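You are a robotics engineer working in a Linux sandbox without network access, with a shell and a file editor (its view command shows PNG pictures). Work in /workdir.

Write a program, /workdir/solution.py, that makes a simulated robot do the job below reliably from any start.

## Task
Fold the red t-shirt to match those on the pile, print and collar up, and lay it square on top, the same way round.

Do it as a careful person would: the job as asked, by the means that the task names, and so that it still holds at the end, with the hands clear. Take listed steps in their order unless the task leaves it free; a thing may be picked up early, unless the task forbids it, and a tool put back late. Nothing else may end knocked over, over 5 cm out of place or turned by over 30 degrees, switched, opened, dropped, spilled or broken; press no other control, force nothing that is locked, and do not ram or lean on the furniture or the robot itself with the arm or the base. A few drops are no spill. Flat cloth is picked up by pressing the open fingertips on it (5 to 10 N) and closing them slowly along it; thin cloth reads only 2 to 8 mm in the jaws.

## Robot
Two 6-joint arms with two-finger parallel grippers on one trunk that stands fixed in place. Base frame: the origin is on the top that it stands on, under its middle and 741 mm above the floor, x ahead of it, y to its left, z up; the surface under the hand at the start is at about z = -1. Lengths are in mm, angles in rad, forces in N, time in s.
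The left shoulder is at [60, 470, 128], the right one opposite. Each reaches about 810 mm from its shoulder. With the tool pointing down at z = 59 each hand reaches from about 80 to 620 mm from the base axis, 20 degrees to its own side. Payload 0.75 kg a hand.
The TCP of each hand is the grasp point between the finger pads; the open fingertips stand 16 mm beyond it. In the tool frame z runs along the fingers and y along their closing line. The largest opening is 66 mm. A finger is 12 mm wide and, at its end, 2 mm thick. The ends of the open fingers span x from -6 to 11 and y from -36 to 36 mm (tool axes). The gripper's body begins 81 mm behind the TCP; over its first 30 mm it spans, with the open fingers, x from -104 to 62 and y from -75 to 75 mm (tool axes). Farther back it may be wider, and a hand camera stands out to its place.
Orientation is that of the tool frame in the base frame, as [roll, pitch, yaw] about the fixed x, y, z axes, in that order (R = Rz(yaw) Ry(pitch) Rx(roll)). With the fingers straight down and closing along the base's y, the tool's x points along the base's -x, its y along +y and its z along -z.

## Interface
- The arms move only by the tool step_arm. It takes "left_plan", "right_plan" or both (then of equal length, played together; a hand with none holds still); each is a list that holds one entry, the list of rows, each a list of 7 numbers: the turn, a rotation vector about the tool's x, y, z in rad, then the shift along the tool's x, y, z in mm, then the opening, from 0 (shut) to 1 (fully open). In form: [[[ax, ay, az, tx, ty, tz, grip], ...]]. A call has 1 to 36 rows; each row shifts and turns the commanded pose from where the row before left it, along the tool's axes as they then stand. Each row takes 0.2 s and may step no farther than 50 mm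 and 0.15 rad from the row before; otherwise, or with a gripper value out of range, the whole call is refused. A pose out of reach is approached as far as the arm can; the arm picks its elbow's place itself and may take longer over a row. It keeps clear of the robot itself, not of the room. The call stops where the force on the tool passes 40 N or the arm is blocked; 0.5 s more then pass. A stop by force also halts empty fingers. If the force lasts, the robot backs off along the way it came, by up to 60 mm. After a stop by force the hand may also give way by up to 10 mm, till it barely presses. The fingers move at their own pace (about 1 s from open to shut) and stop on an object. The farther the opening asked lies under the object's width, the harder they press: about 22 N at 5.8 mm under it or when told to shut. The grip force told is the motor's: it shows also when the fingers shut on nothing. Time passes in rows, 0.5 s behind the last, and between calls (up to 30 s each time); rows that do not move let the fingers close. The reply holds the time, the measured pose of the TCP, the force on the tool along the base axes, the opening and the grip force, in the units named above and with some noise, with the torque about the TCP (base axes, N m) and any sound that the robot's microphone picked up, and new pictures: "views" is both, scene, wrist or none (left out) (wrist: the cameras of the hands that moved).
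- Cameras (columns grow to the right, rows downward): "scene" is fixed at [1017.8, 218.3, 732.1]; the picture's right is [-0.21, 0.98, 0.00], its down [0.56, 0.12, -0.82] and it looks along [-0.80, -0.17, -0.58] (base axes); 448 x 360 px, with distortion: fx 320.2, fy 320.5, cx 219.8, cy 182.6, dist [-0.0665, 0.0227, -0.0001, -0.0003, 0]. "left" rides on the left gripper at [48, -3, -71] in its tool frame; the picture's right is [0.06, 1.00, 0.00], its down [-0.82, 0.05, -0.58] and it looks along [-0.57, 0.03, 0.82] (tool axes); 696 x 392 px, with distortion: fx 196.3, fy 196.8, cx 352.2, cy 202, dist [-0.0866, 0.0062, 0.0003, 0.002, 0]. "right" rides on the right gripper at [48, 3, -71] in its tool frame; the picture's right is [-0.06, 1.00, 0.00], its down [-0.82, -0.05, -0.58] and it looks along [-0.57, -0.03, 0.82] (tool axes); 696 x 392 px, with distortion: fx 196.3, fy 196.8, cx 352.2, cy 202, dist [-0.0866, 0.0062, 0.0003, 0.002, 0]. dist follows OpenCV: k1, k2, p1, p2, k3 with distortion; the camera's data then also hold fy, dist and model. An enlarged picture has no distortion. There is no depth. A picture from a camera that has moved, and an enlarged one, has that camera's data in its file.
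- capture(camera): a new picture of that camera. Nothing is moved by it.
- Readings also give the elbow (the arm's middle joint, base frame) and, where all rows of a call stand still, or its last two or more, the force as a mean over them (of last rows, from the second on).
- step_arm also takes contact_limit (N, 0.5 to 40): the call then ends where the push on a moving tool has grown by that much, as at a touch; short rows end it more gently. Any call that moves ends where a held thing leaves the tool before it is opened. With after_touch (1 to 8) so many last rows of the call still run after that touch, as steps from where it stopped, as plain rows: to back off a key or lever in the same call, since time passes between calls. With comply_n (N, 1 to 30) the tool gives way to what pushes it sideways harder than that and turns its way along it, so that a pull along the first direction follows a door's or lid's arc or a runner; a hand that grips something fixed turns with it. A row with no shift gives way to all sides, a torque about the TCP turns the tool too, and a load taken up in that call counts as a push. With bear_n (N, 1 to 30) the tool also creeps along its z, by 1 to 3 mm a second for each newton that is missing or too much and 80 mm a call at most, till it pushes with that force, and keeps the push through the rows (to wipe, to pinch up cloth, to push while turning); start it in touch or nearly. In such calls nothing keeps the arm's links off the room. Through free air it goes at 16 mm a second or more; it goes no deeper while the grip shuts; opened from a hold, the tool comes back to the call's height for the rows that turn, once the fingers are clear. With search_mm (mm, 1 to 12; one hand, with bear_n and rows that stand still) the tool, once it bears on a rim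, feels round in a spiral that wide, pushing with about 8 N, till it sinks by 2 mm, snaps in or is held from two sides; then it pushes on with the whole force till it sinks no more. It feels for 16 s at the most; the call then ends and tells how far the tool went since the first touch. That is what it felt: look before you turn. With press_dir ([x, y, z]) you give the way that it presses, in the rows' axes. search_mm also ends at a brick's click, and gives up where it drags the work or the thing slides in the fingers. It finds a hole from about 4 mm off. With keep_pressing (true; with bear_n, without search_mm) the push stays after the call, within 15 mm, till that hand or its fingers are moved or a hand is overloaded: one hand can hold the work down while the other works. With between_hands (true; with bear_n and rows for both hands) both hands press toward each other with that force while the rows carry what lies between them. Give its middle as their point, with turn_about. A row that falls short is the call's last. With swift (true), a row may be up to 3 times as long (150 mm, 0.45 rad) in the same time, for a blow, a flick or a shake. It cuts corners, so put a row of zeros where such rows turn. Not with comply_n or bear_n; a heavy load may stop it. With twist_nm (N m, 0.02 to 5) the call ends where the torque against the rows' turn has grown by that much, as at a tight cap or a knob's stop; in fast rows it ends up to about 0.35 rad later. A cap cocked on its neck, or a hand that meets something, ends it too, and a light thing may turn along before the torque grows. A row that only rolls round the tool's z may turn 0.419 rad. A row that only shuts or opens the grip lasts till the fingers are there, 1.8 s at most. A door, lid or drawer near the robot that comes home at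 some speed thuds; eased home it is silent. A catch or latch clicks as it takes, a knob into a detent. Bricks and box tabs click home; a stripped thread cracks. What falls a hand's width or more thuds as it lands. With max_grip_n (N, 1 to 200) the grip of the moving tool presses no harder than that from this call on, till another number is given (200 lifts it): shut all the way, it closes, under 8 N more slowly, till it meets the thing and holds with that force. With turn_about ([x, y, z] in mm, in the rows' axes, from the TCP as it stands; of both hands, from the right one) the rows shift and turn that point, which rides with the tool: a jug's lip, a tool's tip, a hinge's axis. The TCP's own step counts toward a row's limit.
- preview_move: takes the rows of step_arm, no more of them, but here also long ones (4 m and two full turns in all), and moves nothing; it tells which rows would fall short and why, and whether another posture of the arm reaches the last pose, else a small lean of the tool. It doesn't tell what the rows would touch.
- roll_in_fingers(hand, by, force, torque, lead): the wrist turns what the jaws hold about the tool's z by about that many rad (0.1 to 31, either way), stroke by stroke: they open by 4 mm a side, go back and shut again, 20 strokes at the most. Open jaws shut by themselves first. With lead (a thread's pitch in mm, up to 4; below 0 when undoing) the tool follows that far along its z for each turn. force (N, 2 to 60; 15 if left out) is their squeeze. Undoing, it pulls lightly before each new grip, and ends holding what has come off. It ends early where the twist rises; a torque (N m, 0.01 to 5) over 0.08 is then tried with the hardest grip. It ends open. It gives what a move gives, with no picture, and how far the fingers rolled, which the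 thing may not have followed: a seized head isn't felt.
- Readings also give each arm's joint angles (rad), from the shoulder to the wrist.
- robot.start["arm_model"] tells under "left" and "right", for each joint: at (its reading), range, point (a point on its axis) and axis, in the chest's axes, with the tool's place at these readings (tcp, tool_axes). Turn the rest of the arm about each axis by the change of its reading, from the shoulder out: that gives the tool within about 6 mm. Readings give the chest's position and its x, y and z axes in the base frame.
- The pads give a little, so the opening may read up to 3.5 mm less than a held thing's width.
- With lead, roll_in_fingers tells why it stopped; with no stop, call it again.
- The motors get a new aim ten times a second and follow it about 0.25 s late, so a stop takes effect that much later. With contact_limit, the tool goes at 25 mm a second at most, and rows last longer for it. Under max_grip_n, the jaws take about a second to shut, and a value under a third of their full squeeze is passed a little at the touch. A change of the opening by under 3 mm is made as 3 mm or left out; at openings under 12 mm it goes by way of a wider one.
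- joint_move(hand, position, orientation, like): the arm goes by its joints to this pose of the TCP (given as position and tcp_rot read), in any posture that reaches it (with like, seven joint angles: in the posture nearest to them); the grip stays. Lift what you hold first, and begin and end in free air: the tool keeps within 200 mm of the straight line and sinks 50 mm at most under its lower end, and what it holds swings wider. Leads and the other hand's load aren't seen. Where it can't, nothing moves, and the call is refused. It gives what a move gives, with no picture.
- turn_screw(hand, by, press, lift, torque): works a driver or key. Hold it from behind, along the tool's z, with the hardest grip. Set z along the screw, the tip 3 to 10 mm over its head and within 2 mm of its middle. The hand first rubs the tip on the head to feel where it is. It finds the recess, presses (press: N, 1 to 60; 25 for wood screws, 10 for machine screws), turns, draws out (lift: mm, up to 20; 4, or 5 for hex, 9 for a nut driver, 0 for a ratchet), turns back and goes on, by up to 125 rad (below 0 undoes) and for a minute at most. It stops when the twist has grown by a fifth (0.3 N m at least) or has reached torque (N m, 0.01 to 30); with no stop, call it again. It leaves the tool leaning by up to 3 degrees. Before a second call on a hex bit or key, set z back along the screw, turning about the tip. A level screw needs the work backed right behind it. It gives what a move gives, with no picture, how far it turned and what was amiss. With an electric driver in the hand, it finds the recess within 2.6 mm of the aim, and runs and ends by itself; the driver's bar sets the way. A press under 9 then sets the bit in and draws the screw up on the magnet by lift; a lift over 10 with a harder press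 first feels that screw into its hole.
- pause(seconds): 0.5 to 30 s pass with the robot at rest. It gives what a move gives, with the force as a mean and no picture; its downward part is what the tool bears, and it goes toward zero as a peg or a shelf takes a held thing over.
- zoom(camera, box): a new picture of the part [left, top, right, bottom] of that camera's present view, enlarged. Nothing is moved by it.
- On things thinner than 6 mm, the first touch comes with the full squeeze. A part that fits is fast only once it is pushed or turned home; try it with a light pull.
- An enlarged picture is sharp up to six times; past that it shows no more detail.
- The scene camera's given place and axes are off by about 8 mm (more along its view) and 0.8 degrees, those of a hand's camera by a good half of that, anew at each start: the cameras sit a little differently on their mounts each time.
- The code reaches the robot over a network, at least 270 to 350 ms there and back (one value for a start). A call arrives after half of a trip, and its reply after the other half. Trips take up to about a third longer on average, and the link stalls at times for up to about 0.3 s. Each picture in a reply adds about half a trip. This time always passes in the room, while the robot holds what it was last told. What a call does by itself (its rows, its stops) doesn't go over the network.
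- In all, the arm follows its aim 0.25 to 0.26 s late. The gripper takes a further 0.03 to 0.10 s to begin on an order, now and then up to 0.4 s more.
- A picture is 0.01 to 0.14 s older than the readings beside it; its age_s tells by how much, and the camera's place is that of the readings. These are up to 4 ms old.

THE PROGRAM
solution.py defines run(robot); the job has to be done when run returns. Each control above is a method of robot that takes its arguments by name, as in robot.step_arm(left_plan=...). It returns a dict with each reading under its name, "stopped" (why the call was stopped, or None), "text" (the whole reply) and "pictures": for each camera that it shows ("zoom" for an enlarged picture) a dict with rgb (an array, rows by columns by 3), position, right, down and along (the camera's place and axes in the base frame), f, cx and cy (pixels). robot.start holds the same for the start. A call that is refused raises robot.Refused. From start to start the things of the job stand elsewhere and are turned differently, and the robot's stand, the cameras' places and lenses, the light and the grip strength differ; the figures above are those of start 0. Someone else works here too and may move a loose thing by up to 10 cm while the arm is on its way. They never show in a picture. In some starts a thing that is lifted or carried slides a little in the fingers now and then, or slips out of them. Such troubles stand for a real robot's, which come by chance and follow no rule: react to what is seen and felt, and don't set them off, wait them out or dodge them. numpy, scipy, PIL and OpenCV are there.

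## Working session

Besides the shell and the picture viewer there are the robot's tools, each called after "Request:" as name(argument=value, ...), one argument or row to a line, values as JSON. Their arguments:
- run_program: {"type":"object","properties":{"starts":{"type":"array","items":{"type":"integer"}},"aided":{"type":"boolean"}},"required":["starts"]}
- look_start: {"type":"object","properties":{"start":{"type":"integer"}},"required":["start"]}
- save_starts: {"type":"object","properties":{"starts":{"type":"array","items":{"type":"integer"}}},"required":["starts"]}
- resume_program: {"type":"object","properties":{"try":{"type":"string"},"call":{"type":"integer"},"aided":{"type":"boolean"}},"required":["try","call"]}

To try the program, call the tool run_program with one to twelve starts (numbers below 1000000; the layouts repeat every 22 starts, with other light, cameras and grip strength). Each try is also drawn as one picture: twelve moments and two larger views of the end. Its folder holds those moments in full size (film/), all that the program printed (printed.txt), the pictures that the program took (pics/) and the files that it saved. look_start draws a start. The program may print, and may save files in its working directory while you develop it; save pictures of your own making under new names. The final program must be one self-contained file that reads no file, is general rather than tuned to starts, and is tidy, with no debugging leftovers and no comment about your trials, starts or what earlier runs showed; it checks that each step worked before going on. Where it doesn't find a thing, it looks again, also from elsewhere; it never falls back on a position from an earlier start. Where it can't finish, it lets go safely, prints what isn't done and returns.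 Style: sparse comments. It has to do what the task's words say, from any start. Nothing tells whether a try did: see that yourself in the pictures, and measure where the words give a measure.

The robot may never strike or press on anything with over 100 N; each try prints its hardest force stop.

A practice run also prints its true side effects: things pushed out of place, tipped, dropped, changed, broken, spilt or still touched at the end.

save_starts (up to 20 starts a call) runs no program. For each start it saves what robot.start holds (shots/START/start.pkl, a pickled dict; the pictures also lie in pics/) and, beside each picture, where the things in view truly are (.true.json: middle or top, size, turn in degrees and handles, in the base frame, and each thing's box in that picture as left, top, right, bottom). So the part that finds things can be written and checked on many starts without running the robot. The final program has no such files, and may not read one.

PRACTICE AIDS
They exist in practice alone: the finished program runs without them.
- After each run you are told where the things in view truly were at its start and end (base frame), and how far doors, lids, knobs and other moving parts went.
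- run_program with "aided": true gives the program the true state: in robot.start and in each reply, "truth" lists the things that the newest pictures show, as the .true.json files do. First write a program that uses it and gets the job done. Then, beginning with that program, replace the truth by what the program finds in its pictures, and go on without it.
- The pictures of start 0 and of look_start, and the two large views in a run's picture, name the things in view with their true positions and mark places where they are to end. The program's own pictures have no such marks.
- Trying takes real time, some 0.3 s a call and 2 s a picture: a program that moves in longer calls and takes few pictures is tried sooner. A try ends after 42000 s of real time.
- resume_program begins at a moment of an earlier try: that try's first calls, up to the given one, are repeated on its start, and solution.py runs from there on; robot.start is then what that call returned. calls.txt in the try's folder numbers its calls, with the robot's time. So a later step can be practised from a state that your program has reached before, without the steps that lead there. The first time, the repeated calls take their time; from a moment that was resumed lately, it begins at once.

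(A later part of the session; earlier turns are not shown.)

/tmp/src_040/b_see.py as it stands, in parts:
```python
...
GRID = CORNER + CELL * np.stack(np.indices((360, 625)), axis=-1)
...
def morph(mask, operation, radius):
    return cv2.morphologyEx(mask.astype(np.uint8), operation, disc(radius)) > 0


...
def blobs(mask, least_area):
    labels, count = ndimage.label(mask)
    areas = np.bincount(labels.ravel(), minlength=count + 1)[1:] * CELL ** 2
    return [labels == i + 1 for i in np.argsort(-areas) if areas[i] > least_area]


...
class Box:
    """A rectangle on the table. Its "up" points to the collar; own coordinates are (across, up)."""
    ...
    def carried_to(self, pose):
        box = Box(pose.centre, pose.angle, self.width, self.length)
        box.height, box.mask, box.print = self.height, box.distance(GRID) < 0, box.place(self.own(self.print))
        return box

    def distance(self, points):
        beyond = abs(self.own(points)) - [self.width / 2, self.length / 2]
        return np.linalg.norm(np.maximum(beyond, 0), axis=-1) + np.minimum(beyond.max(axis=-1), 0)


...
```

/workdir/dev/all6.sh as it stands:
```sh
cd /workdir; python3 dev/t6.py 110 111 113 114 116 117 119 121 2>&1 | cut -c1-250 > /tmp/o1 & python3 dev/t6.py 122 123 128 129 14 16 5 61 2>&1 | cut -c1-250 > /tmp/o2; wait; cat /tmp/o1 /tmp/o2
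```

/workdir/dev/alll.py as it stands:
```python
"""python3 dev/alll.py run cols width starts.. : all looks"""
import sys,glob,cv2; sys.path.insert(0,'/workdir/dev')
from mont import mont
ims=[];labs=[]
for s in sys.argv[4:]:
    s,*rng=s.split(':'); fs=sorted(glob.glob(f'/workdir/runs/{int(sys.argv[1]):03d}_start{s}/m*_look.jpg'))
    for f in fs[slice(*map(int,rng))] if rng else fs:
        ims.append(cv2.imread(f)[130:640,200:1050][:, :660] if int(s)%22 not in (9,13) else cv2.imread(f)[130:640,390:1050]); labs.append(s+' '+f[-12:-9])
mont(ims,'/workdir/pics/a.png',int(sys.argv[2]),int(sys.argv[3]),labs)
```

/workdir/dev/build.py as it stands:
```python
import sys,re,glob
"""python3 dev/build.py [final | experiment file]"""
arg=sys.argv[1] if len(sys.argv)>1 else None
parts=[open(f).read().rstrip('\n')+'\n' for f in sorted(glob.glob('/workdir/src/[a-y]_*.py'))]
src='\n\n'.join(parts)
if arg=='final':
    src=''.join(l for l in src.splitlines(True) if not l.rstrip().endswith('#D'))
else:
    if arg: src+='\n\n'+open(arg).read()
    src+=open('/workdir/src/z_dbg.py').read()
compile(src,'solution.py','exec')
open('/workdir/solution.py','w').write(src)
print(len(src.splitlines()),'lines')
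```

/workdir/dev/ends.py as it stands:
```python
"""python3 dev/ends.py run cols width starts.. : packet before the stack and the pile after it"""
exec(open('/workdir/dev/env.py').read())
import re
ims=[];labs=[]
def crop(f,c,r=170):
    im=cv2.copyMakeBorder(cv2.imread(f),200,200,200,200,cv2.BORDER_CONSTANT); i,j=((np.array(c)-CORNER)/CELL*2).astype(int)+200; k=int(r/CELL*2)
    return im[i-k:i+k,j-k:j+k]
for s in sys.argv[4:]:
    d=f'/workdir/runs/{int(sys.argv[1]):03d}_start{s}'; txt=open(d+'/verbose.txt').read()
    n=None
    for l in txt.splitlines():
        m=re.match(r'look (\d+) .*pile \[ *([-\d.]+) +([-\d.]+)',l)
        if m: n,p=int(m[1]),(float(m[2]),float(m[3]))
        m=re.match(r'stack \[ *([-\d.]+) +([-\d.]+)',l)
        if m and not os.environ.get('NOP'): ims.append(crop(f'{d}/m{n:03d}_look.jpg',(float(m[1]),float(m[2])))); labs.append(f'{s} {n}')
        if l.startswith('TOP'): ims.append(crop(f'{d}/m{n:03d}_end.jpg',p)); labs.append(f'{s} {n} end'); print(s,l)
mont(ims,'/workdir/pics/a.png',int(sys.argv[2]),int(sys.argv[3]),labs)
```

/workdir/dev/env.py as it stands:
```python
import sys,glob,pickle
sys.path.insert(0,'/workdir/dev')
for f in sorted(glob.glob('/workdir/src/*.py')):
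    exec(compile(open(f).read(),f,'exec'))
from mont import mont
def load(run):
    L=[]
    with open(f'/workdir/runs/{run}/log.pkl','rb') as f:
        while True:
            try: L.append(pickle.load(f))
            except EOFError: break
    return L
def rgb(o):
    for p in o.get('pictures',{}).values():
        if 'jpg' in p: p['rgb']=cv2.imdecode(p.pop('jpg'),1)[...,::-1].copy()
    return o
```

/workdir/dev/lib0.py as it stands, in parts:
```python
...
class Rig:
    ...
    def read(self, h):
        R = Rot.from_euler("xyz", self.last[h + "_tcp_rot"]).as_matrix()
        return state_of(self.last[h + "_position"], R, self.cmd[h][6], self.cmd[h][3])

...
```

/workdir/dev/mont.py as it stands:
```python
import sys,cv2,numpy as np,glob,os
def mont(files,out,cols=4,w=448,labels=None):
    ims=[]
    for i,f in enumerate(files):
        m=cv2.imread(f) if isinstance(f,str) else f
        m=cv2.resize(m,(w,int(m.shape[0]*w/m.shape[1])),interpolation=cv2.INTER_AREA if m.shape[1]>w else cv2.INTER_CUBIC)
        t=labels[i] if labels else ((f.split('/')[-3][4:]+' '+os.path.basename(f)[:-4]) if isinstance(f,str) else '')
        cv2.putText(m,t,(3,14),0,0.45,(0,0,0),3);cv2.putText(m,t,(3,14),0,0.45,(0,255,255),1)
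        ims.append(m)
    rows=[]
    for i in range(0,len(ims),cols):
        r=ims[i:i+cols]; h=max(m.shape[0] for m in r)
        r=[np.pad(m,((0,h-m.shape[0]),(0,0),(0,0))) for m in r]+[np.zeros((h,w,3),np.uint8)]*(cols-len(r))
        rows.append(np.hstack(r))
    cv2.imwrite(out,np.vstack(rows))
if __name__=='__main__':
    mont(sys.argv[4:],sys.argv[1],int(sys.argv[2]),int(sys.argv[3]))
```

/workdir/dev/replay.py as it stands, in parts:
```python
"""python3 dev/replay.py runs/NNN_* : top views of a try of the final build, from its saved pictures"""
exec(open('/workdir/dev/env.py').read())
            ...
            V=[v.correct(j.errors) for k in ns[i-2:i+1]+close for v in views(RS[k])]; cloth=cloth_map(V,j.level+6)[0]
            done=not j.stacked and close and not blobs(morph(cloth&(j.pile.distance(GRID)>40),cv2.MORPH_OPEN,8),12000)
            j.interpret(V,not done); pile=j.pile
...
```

View /workdir/pics/a.png

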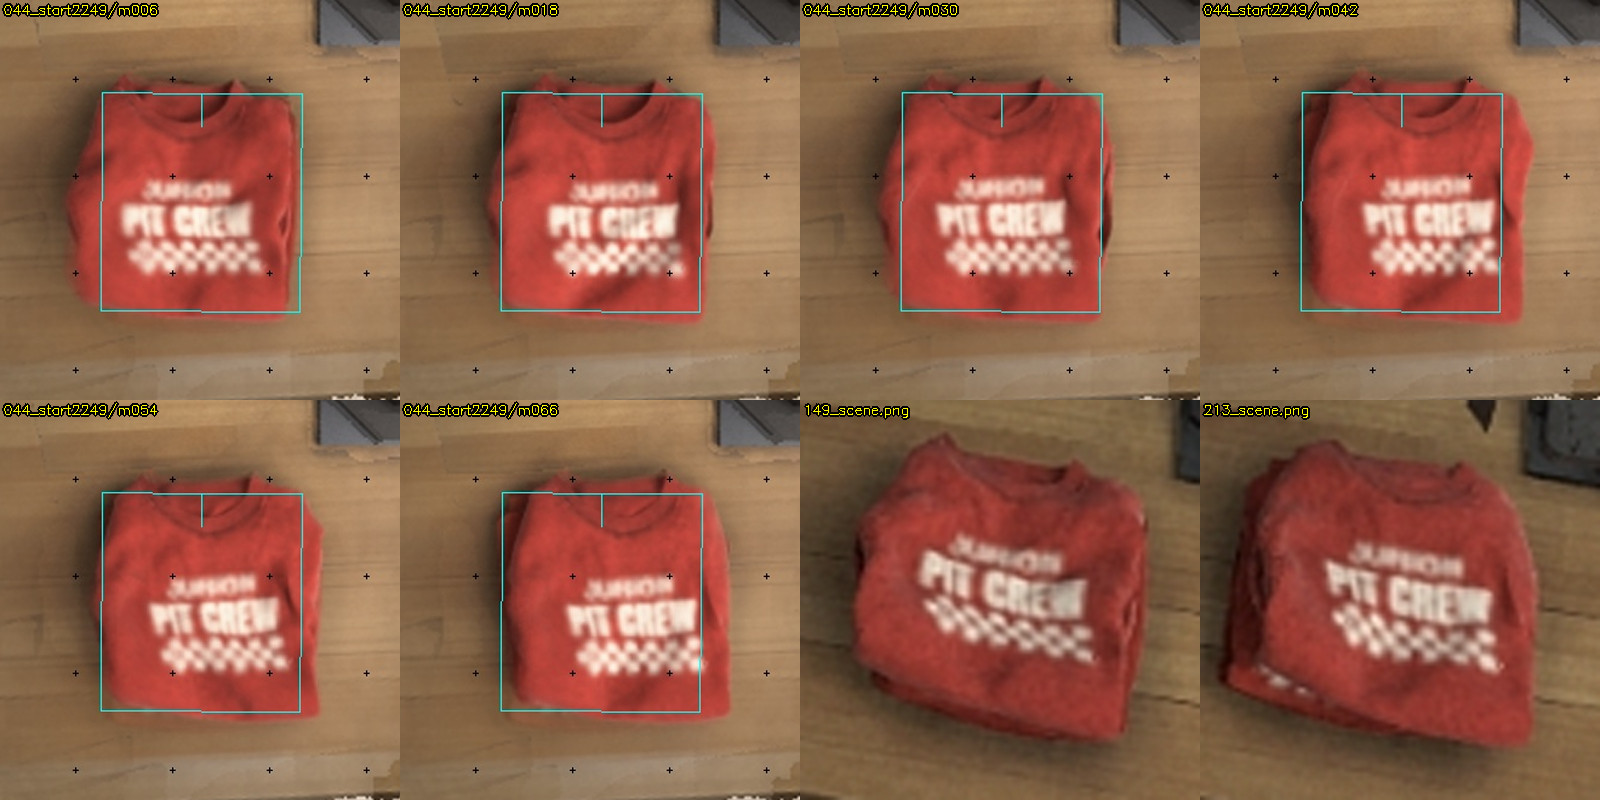

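```bash
cd /workdir && grep -n "VAR" src/[a-d]_*.py; sh dev/all6.sh | grep -o "^##### [0-9]*\|[A-Za-z]*-FAILS\|Error.*" | tr '\n' ' '; python3 dev/build.py final && awk 'length>128' solution.py | wc -l; grep -n "dbg\|#D\|VAR" solution.py | head; rm -rf /tmp/src_045; cp -r src /tmp/src_045; cp solution.py /tmp/final_045.py
```

```text
##### 110 ##### 111 SHAKE-FAILS ##### 113 ##### 114 ##### 116 ##### 117 ##### 119 OFF-FAILS ##### 121 ##### 122 ##### 123 ##### 128 ##### 129 ##### 14 ##### 16 ##### 5 ##### 61 1673 lines
0
```

Request:
run_program(
  starts=[2255,2256,2257,2258,2259,2260,2261,2262,2263,2264,2265,2275],
)

```text
start 2255: the program ran to its end; ended at 423 s after 115 calls; force stops 0; side effects: none; picture: runs/045_start2255/film.png
truly, at the start (base frame, mm): red t-shirt middle [331.0, -61.0, 23.0], its own corners (two of the hem, then the upper outer ends) [[411.0, -61.0, -6.0], [334.0, -30.0, -3.0], [320.0, 25.0, -6.0], [407.0, -133.0, -6.0]], the middle of its top edge [229.0, -63.0, 2.0], 18% lying open; folded red t-shirt middle [325.0, 448.0, 24.0], turned 92.0 degrees; folded red t-shirt middle [316.0, 447.0, 3.0], turned 89.0 degrees
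truly, at the end (base frame, mm): red t-shirt middle [317.0, 446.0, 48.0], its own corners (two of the hem, then the upper outer ends) [[249.0, 376.0, 44.0], [263.0, 512.0, 43.0], [262.0, 418.0, 52.0], [262.0, 432.0, 45.0]], the middle of its top edge [197.0, 441.0, 17.0], 30% lying open; folded red t-shirt middle [328.0, 450.0, 24.0], turned 87.0 degrees; folded red t-shirt middle [320.0, 461.0, 3.0], turned 86.0 degrees
The shirt lies folded on the pile.

start 2256: the program ran to its end; ended at 434 s after 118 calls; force stops 0; side effects: none; picture: runs/045_start2256/film.png
truly, at the start (base frame, mm): red t-shirt middle [345.0, -324.0, 22.0], its own corners (two of the hem, then the upper outer ends) [[418.0, -359.0, -6.0], [362.0, -298.0, -3.0], [374.0, -242.0, -7.0], [383.0, -422.0, -7.0]], the middle of its top edge [253.0, -281.0, 1.0], 18% lying open; folded red t-shirt middle [349.0, 141.0, 23.0], turned 87.0 degrees; folded red t-shirt middle [340.0, 140.0, 2.0], turned 85.0 degrees
truly, at the end (base frame, mm): red t-shirt middle [356.0, 145.0, 48.0], its own corners (two of the hem, then the upper outer ends) [[263.0, 94.0, 37.0], [280.0, 209.0, 41.0], [306.0, 128.0, 54.0], [370.0, 42.0, 44.0]], the middle of its top edge [241.0, 152.0, 35.0], 27% lying open; folded red t-shirt middle [347.0, 147.0, 23.0], turned 88.0 degrees; folded red t-shirt middle [338.0, 154.0, 2.0], turned 86.0 degrees
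The shirt lies folded on the pile.

start 2257: the program ran to its end; ended at 418 s after 109 calls; force stops 0; side effects: none; picture: runs/045_start2257/film.png
truly, at the start (base frame, mm): red t-shirt middle [181.0, 182.0, 21.0], its own corners (two of the hem, then the upper outer ends) [[107.0, 213.0, -7.0], [166.0, 155.0, -4.0], [158.0, 99.0, -8.0], [138.0, 278.0, -8.0]], the middle of its top edge [276.0, 145.0, 0.0], 18% lying open; folded red t-shirt middle [209.0, -202.0, 22.0], turned -125.0 degrees; folded red t-shirt middle [220.0, -199.0, 1.0], turned -127.0 degrees
truly, at the end (base frame, mm): red t-shirt middle [177.0, -225.0, 45.0], its own corners (two of the hem, then the upper outer ends) [[264.0, -226.0, 46.0], [199.0, -322.0, 35.0], [191.0, -226.0, 37.0], [214.0, -284.0, 55.0]], the middle of its top edge [288.0, -281.0, 34.0], 29% lying open; folded red t-shirt middle [193.0, -220.0, 22.0], turned -119.0 degrees; folded red t-shirt middle [199.0, -213.0, 1.0], turned -122.0 degrees
The shirt lies folded on the pile.

start 2258: the program ran to its end; ended at 709 s after 189 calls; force stops 5, the hardest at 62 N; side effects: none; picture: runs/045_start2258/film.png
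truly, at the start (base frame, mm): red t-shirt middle [228.0, -171.0, 20.0], its own corners (two of the hem, then the upper outer ends) [[307.0, -158.0, -8.0], [227.0, -140.0, -5.0], [205.0, -87.0, -9.0], [314.0, -230.0, -9.0]], the middle of its top edge [127.0, -188.0, -1.0], 18% lying open; folded red t-shirt middle [230.0, 196.0, 21.0], turned 60.0 degrees; folded red t-shirt middle [220.0, 193.0, 0.0], turned 57.0 degrees
truly, at the end (base frame, mm): red t-shirt middle [242.0, 178.0, 46.0], its own corners (two of the hem, then the upper outer ends) [[146.0, 163.0, 50.0], [215.0, 274.0, 54.0], [200.0, 158.0, 55.0], [201.0, 170.0, 37.0]], the middle of its top edge [145.0, 252.0, 32.0], 29% lying open; folded red t-shirt middle [244.0, 185.0, 21.0], turned 63.0 degrees; folded red t-shirt middle [238.0, 187.0, 0.0], turned 61.0 degrees
Setback: a move ended early: stopped in row 3 (right hand): the force on the tool passed its limit at 50 N (the readings are from after the stop); the commanded pose is now the measured one.
The shirt lies folded on the pile.

start 2259: the program ran to its end; ended at 964 s after 245 calls; force stops 2, the hardest at 55 N; side effects: none; picture: runs/045_start2259/film.png
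truly, at the start (base frame, mm): red t-shirt middle [323.0, -111.0, 22.0], its own corners (two of the hem, then the upper outer ends) [[402.0, -128.0, -6.0], [333.0, -82.0, -3.0], [332.0, -25.0, -7.0], [383.0, -198.0, -7.0]], the middle of its top edge [223.0, -91.0, 1.0], 18% lying open; folded red t-shirt middle [395.0, 464.0, 23.0], turned 88.0 degrees; folded red t-shirt middle [386.0, 462.0, 2.0], turned 86.0 degrees
truly, at the end (base frame, mm): red t-shirt middle [391.0, 450.0, 49.0], its own corners (two of the hem, then the upper outer ends) [[283.0, 410.0, 40.0], [310.0, 523.0, 35.0], [382.0, 436.0, 41.0], [366.0, 419.0, 46.0]], the middle of its top edge [282.0, 442.0, 43.0], 27% lying open; folded red t-shirt middle [388.0, 457.0, 23.0], turned 85.0 degrees; folded red t-shirt middle [379.0, 462.0, 2.0], turned 84.0 degrees
The shirt lies folded on the pile.

start 2260: the program ran to its end; ended at 361 s after 99 calls; force stops 0; side effects: none; picture: runs/045_start2260/film.png
truly, at the start (base frame, mm): red t-shirt middle [402.0, -169.0, 26.0], its own corners (two of the hem, then the upper outer ends) [[480.0, -190.0, -3.0], [413.0, -141.0, 0.0], [414.0, -84.0, -3.0], [458.0, -259.0, -3.0]], the middle of its top edge [303.0, -145.0, 5.0], 17% lying open; folded red t-shirt middle [349.0, 290.0, 27.0], turned 67.0 degrees; folded red t-shirt middle [339.0, 287.0, 6.0], turned 64.0 degrees
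truly, at the end (base frame, mm): red t-shirt middle [351.0, 282.0, 52.0], its own corners (two of the hem, then the upper outer ends) [[270.0, 268.0, 52.0], [314.0, 371.0, 41.0], [275.0, 312.0, 46.0], [297.0, 238.0, 57.0]], the middle of its top edge [235.0, 333.0, 38.0], 30% lying open; folded red t-shirt middle [348.0, 291.0, 27.0], turned 63.0 degrees; folded red t-shirt middle [340.0, 290.0, 6.0], turned 62.0 degrees
The shirt lies folded on the pile.

start 2261: the program ran to its end; ended at 698 s after 182 calls; force stops 0; side effects: none; picture: runs/045_start2261/film.png
truly, at the start (base frame, mm): red t-shirt middle [269.0, -83.0, 26.0], its own corners (two of the hem, then the upper outer ends) [[330.0, -135.0, -2.0], [292.0, -62.0, 1.0], [317.0, -11.0, -3.0], [280.0, -187.0, -3.0]], the middle of its top edge [191.0, -18.0, 5.0], 18% lying open; folded red t-shirt middle [337.0, 330.0, 27.0], turned 67.0 degrees; folded red t-shirt middle [327.0, 330.0, 6.0], turned 64.0 degrees
truly, at the end (base frame, mm): red t-shirt middle [344.0, 310.0, 53.0], its own corners (two of the hem, then the upper outer ends) [[216.0, 264.0, 39.0], [364.0, 412.0, 44.0], [269.0, 356.0, 38.0], [374.0, 252.0, 56.0]], the middle of its top edge [208.0, 343.0, 36.0], 29% lying open; folded red t-shirt middle [334.0, 320.0, 27.0], turned 64.0 degrees; folded red t-shirt middle [325.0, 322.0, 6.0], turned 63.0 degrees
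The shirt lies folded on the pile.

start 2262: the program ran to its end; ended at 374 s after 99 calls; force stops 0; side effects: none; picture: runs/045_start2262/film.png
truly, at the start (base frame, mm): red t-shirt middle [410.0, -240.0, 20.0], its own corners (two of the hem, then the upper outer ends) [[484.0, -270.0, -8.0], [424.0, -213.0, -5.0], [432.0, -157.0, -8.0], [454.0, -335.0, -8.0]], the middle of its top edge [314.0, -204.0, 0.0], 18% lying open; folded red t-shirt middle [294.0, 278.0, 22.0], turned 107.0 degrees; folded red t-shirt middle [284.0, 264.0, 1.0], turned 105.0 degrees
truly, at the end (base frame, mm): red t-shirt middle [292.0, 281.0, 43.0], its own corners (two of the hem, then the upper outer ends) [[233.0, 204.0, 39.0], [217.0, 323.0, 43.0], [189.0, 277.0, 33.0], [251.0, 266.0, 44.0]], the middle of its top edge [169.0, 255.0, 16.0], 32% lying open; folded red t-shirt middle [296.0, 277.0, 22.0], turned 105.0 degrees; folded red t-shirt middle [285.0, 268.0, 1.0], turned 104.0 degrees
The shirt lies folded on the pile.

start 2263: the program ran to its end; ended at 440 s after 124 calls; force stops 0; side effects: none; picture: runs/045_start2263/film.png
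truly, at the start (base frame, mm): red t-shirt middle [260.0, -254.0, 27.0], its own corners (two of the hem, then the upper outer ends) [[336.0, -279.0, -1.0], [273.0, -226.0, 2.0], [278.0, -169.0, -2.0], [309.0, -346.0, -2.0]], the middle of its top edge [163.0, -222.0, 6.0], 18% lying open; folded red t-shirt middle [285.0, 202.0, 28.0], turned 120.0 degrees; folded red t-shirt middle [279.0, 194.0, 7.0], turned 117.0 degrees
truly, at the end (base frame, mm): red t-shirt middle [297.0, 183.0, 50.0], its own corners (two of the hem, then the upper outer ends) [[240.0, 112.0, 52.0], [212.0, 194.0, 48.0], [248.0, 152.0, 53.0], [294.0, 144.0, 45.0]], the middle of its top edge [182.0, 131.0, 40.0], 31% lying open; folded red t-shirt middle [290.0, 172.0, 28.0], turned 114.0 degrees; folded red t-shirt middle [276.0, 170.0, 7.0], turned 109.0 degrees
The shirt lies folded on the pile.

start 2264: the program ran to its end; ended at 371 s after 99 calls; force stops 0; side effects: none; picture: runs/045_start2264/film.png
truly, at the start (base frame, mm): red t-shirt middle [294.0, -167.0, 22.0], its own corners (two of the hem, then the upper outer ends) [[375.0, -167.0, -6.0], [298.0, -137.0, -3.0], [283.0, -82.0, -7.0], [371.0, -239.0, -7.0]], the middle of its top edge [192.0, -170.0, 1.0], 18% lying open; folded red t-shirt middle [272.0, 302.0, 23.0], turned 82.0 degrees; folded red t-shirt middle [262.0, 305.0, 2.0], turned 80.0 degrees
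truly, at the end (base frame, mm): red t-shirt middle [297.0, 293.0, 50.0], its own corners (two of the hem, then the upper outer ends) [[202.0, 258.0, 46.0], [247.0, 366.0, 43.0], [240.0, 304.0, 48.0], [275.0, 248.0, 45.0]], the middle of its top edge [176.0, 306.0, 35.0], 29% lying open; folded red t-shirt middle [290.0, 295.0, 23.0], turned 74.0 degrees; folded red t-shirt middle [283.0, 302.0, 2.0], turned 72.0 degrees
The shirt lies folded on the pile.

start 2265: the program ran to its end; ended at 419 s after 112 calls; force stops 0; side effects: none; picture: runs/045_start2265/film.png
truly, at the start (base frame, mm): red t-shirt middle [387.0, -104.0, 25.0], its own corners (two of the hem, then the upper outer ends) [[450.0, -155.0, -3.0], [409.0, -83.0, 0.0], [433.0, -31.0, -4.0], [402.0, -208.0, -4.0]], the middle of its top edge [307.0, -41.0, 4.0], 18% lying open; folded red t-shirt middle [314.0, 346.0, 26.0], turned 118.0 degrees; folded red t-shirt middle [308.0, 338.0, 5.0], turned 116.0 degrees
truly, at the end (base frame, mm): red t-shirt middle [351.0, 359.0, 48.0], its own corners (two of the hem, then the upper outer ends) [[283.0, 293.0, 42.0], [276.0, 399.0, 52.0], [358.0, 376.0, 41.0], [336.0, 259.0, 56.0]], the middle of its top edge [216.0, 356.0, 38.0], 32% lying open; folded red t-shirt middle [337.0, 337.0, 26.0], turned 98.0 degrees; folded red t-shirt middle [324.0, 337.0, 5.0], turned 99.0 degrees
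The shirt lies folded on the pile.

start 2275: the program ran to its end; ended at 370 s after 96 calls; force stops 0; side effects: none; picture: runs/045_start2275/film.png
truly, at the start (base frame, mm): red t-shirt middle [117.0, 153.0, 27.0], its own corners (two of the hem, then the upper outer ends) [[39.0, 171.0, -1.0], [107.0, 124.0, 2.0], [108.0, 67.0, -2.0], [59.0, 241.0, -2.0]], the middle of its top edge [217.0, 132.0, 6.0], 18% lying open; folded red t-shirt middle [219.0, -259.0, 28.0], turned -104.0 degrees; folded red t-shirt middle [229.0, -260.0, 7.0], turned -106.0 degrees
truly, at the end (base frame, mm): red t-shirt middle [208.0, -267.0, 53.0], its own corners (two of the hem, then the upper outer ends) [[297.0, -218.0, 41.0], [250.0, -368.0, 44.0], [234.0, -280.0, 54.0], [283.0, -279.0, 45.0]], the middle of its top edge [335.0, -303.0, 38.0], 31% lying open; folded red t-shirt middle [218.0, -258.0, 28.0], turned -104.0 degrees; folded red t-shirt middle [228.0, -259.0, 7.0], turned -107.0 degrees
The shirt lies folded on the pile.
```

```bash
cd /workdir; python3 - <<'E'
s=open('dev/replay.py').read()
old="done=not j.stacked and close and not blobs(morph(cloth&(j.pile.distance(GRID)>40),cv2.MORPH_OPEN,8),12000)"
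new="""pushed=len(RS[ns[i-3]]['pictures'])==3 and i>14
            done=close and not pushed
            if done and j.stacked: j.pile.height=low_h
            low_h=j.pile.height if done else locals().get('low_h')
            if pushed and close:
                c=[GRID[b].mean(0) for b in blobs(morph(cloth,cv2.MORPH_OPEN,30),30000)]; c=max(c,key=lambda c:c[1]*j.pile.centre[1]); j.pile=j.pile.carried_to(Box(c,j.pile.angle))
            if not close: j.stacked=False"""
assert old in s; open('dev/replay.py','w').write(s.replace(old,new))
E
python3 dev/replay.py runs/045_start225[5-9] & python3 dev/replay.py runs/045_start22[67]*; wait; NOP=1 python3 dev/ends.py 45 5 360 2255 2256 2257 2258 2259 2260 2261 2262 2263 2264 2265 2275
```

```text
2255 TOP [-19.  13.] 220 221 3 64 [ 2. 60.] [ 27.  -8. -11.  15.]
2255 TOP [-8. 11.] 224 220 3 66 [18. 59.] [ 20.   3. -12.  12.]
2256 TOP [-2. -8.] 226 218 -1 62 [12. 31.] [15. 13.  7. -8.]
2257 TOP [ 7. -8.] 208 228 -1 60 [-3. 32.] [-2. 12. 10. -2.]
2258 TOP [-9.  2.] 223 224 -1 60 [ 7. 43.] [17. -1. -2. 12.]
2259 TOP [-5.  2.] 216 217 0 68 [ 0. 32.] [10.  1. -6.  2.]
2260 TOP [-5. -3.] 212 227 4 66 [-4. 33.] [14.  3.  5.  3.]
2261 TOP [-1. -1.] 202 217 1 72 [12. 34.] [ 2. -1. -2. -1.]
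2262 TOP [-3.  1.] 230 236 -3 60 [12. 51.] [15. 19.  5.  7.]
2263 TOP [-17.  -6.] 227 236 -1 58 [-10.  31.] [33. -1. 12.  1.]
2263 TOP [ 4. -6.] 233 238 2 56 [16. 29.] [13. 20. 14.  2.]
2264 TOP [ 2. -6.] 211 217 1 66 [ 6. 40.] [3. 6. 4. 2.]
2265 TOP [-14. -13.] 225 229 -2 60 [-1. 25.] [26.  2. 17. -4.]
2265 TOP [ -6. -11.] 227 229 0 60 [13. 25.] [18.  7. 17. -3.]
2275 TOP [ 7. -5.] 227 228 0 68 [ 1. 33.] [ 9. 16.  9. -4.]
```

View /workdir/pics/a.png

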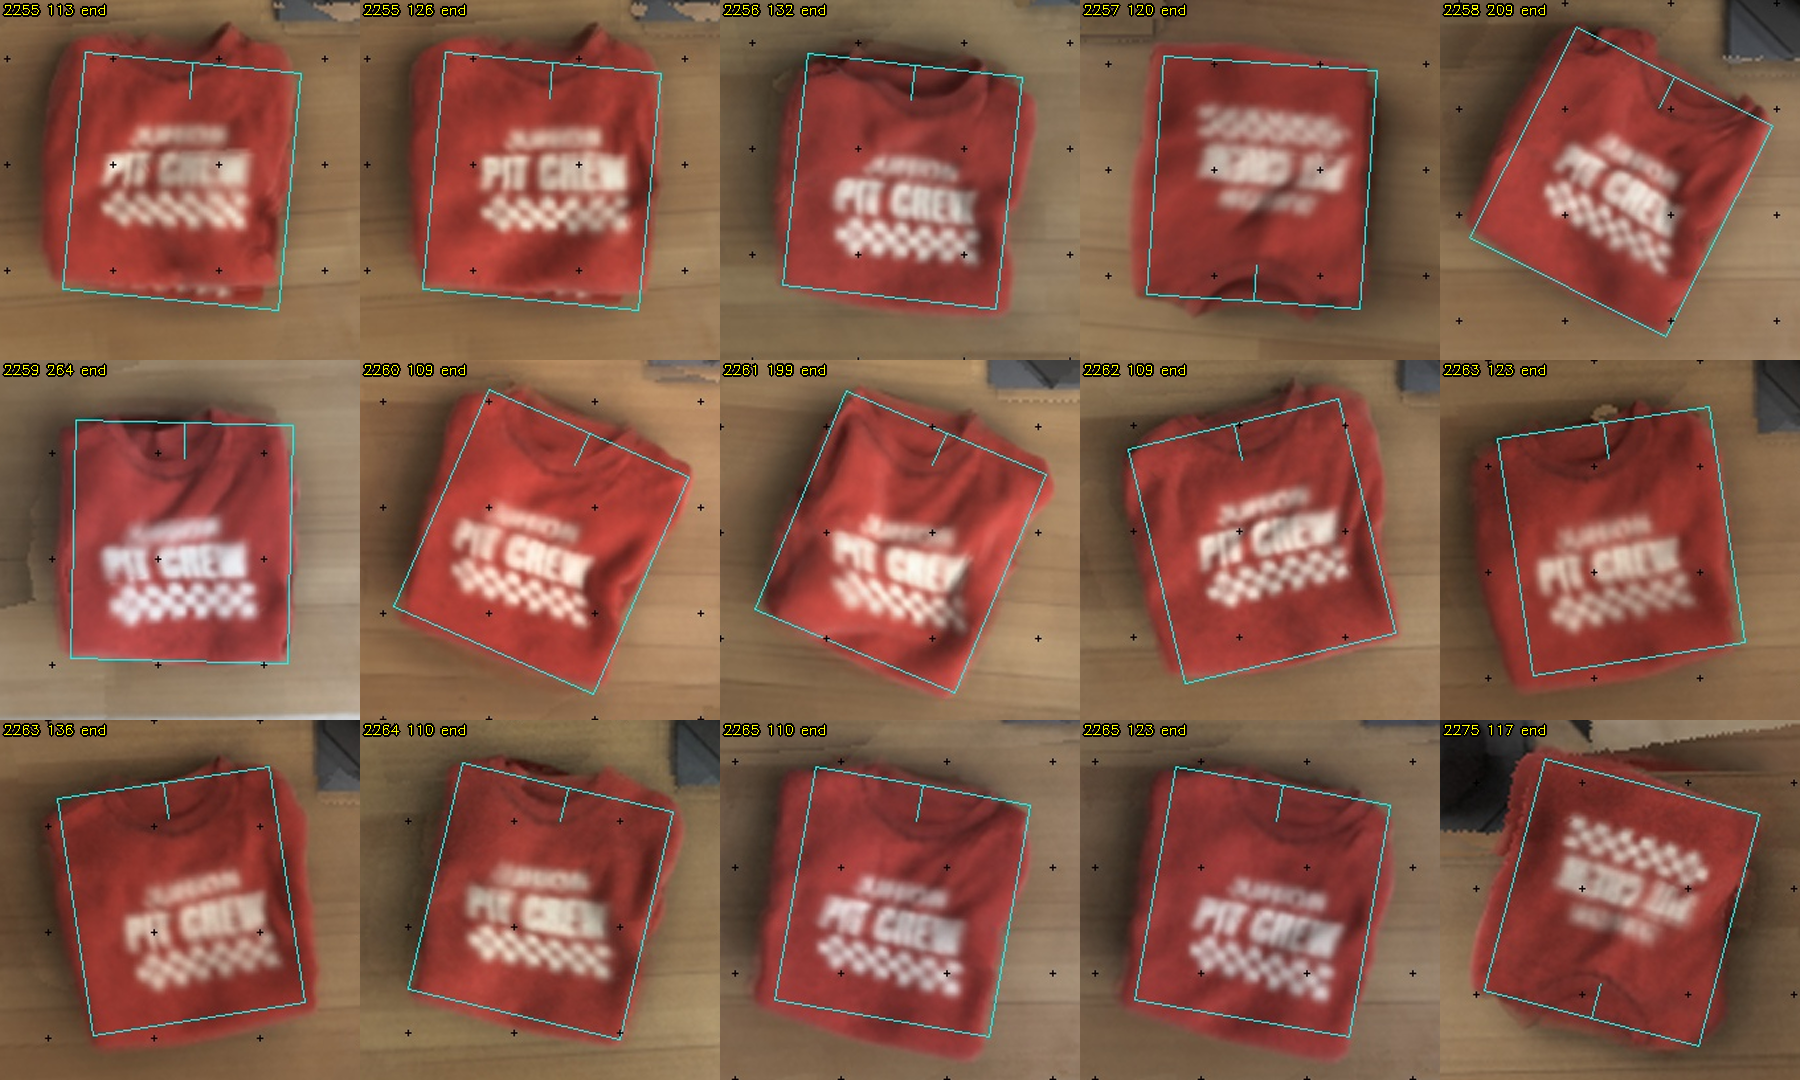

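```bash
cd /workdir && cat runs/045_start2261/verbose.txt | cut -d' ' -f2,4 | tr '\n' ';'; python3 dev/alll.py 45 5 380 2261; cp pics/a.png pics/b.png; python3 dev/alll.py 45 6 320 2259; cp pics/a.png pics/c.png;  python3 dev/alll.py 45 5 380 2258
```

```text
14 28200.0;35 106875.0;49 125593.75;62 126256.25;73 92550.0;85 47037.5;100 71943.75;113 117562.5;124 87768.75;135 120750.0;146 132456.25;157 126906.25;166 83806.25;177 46837.5;183 46418.75;199 0.0;[-1. 202;208 0.0;
```

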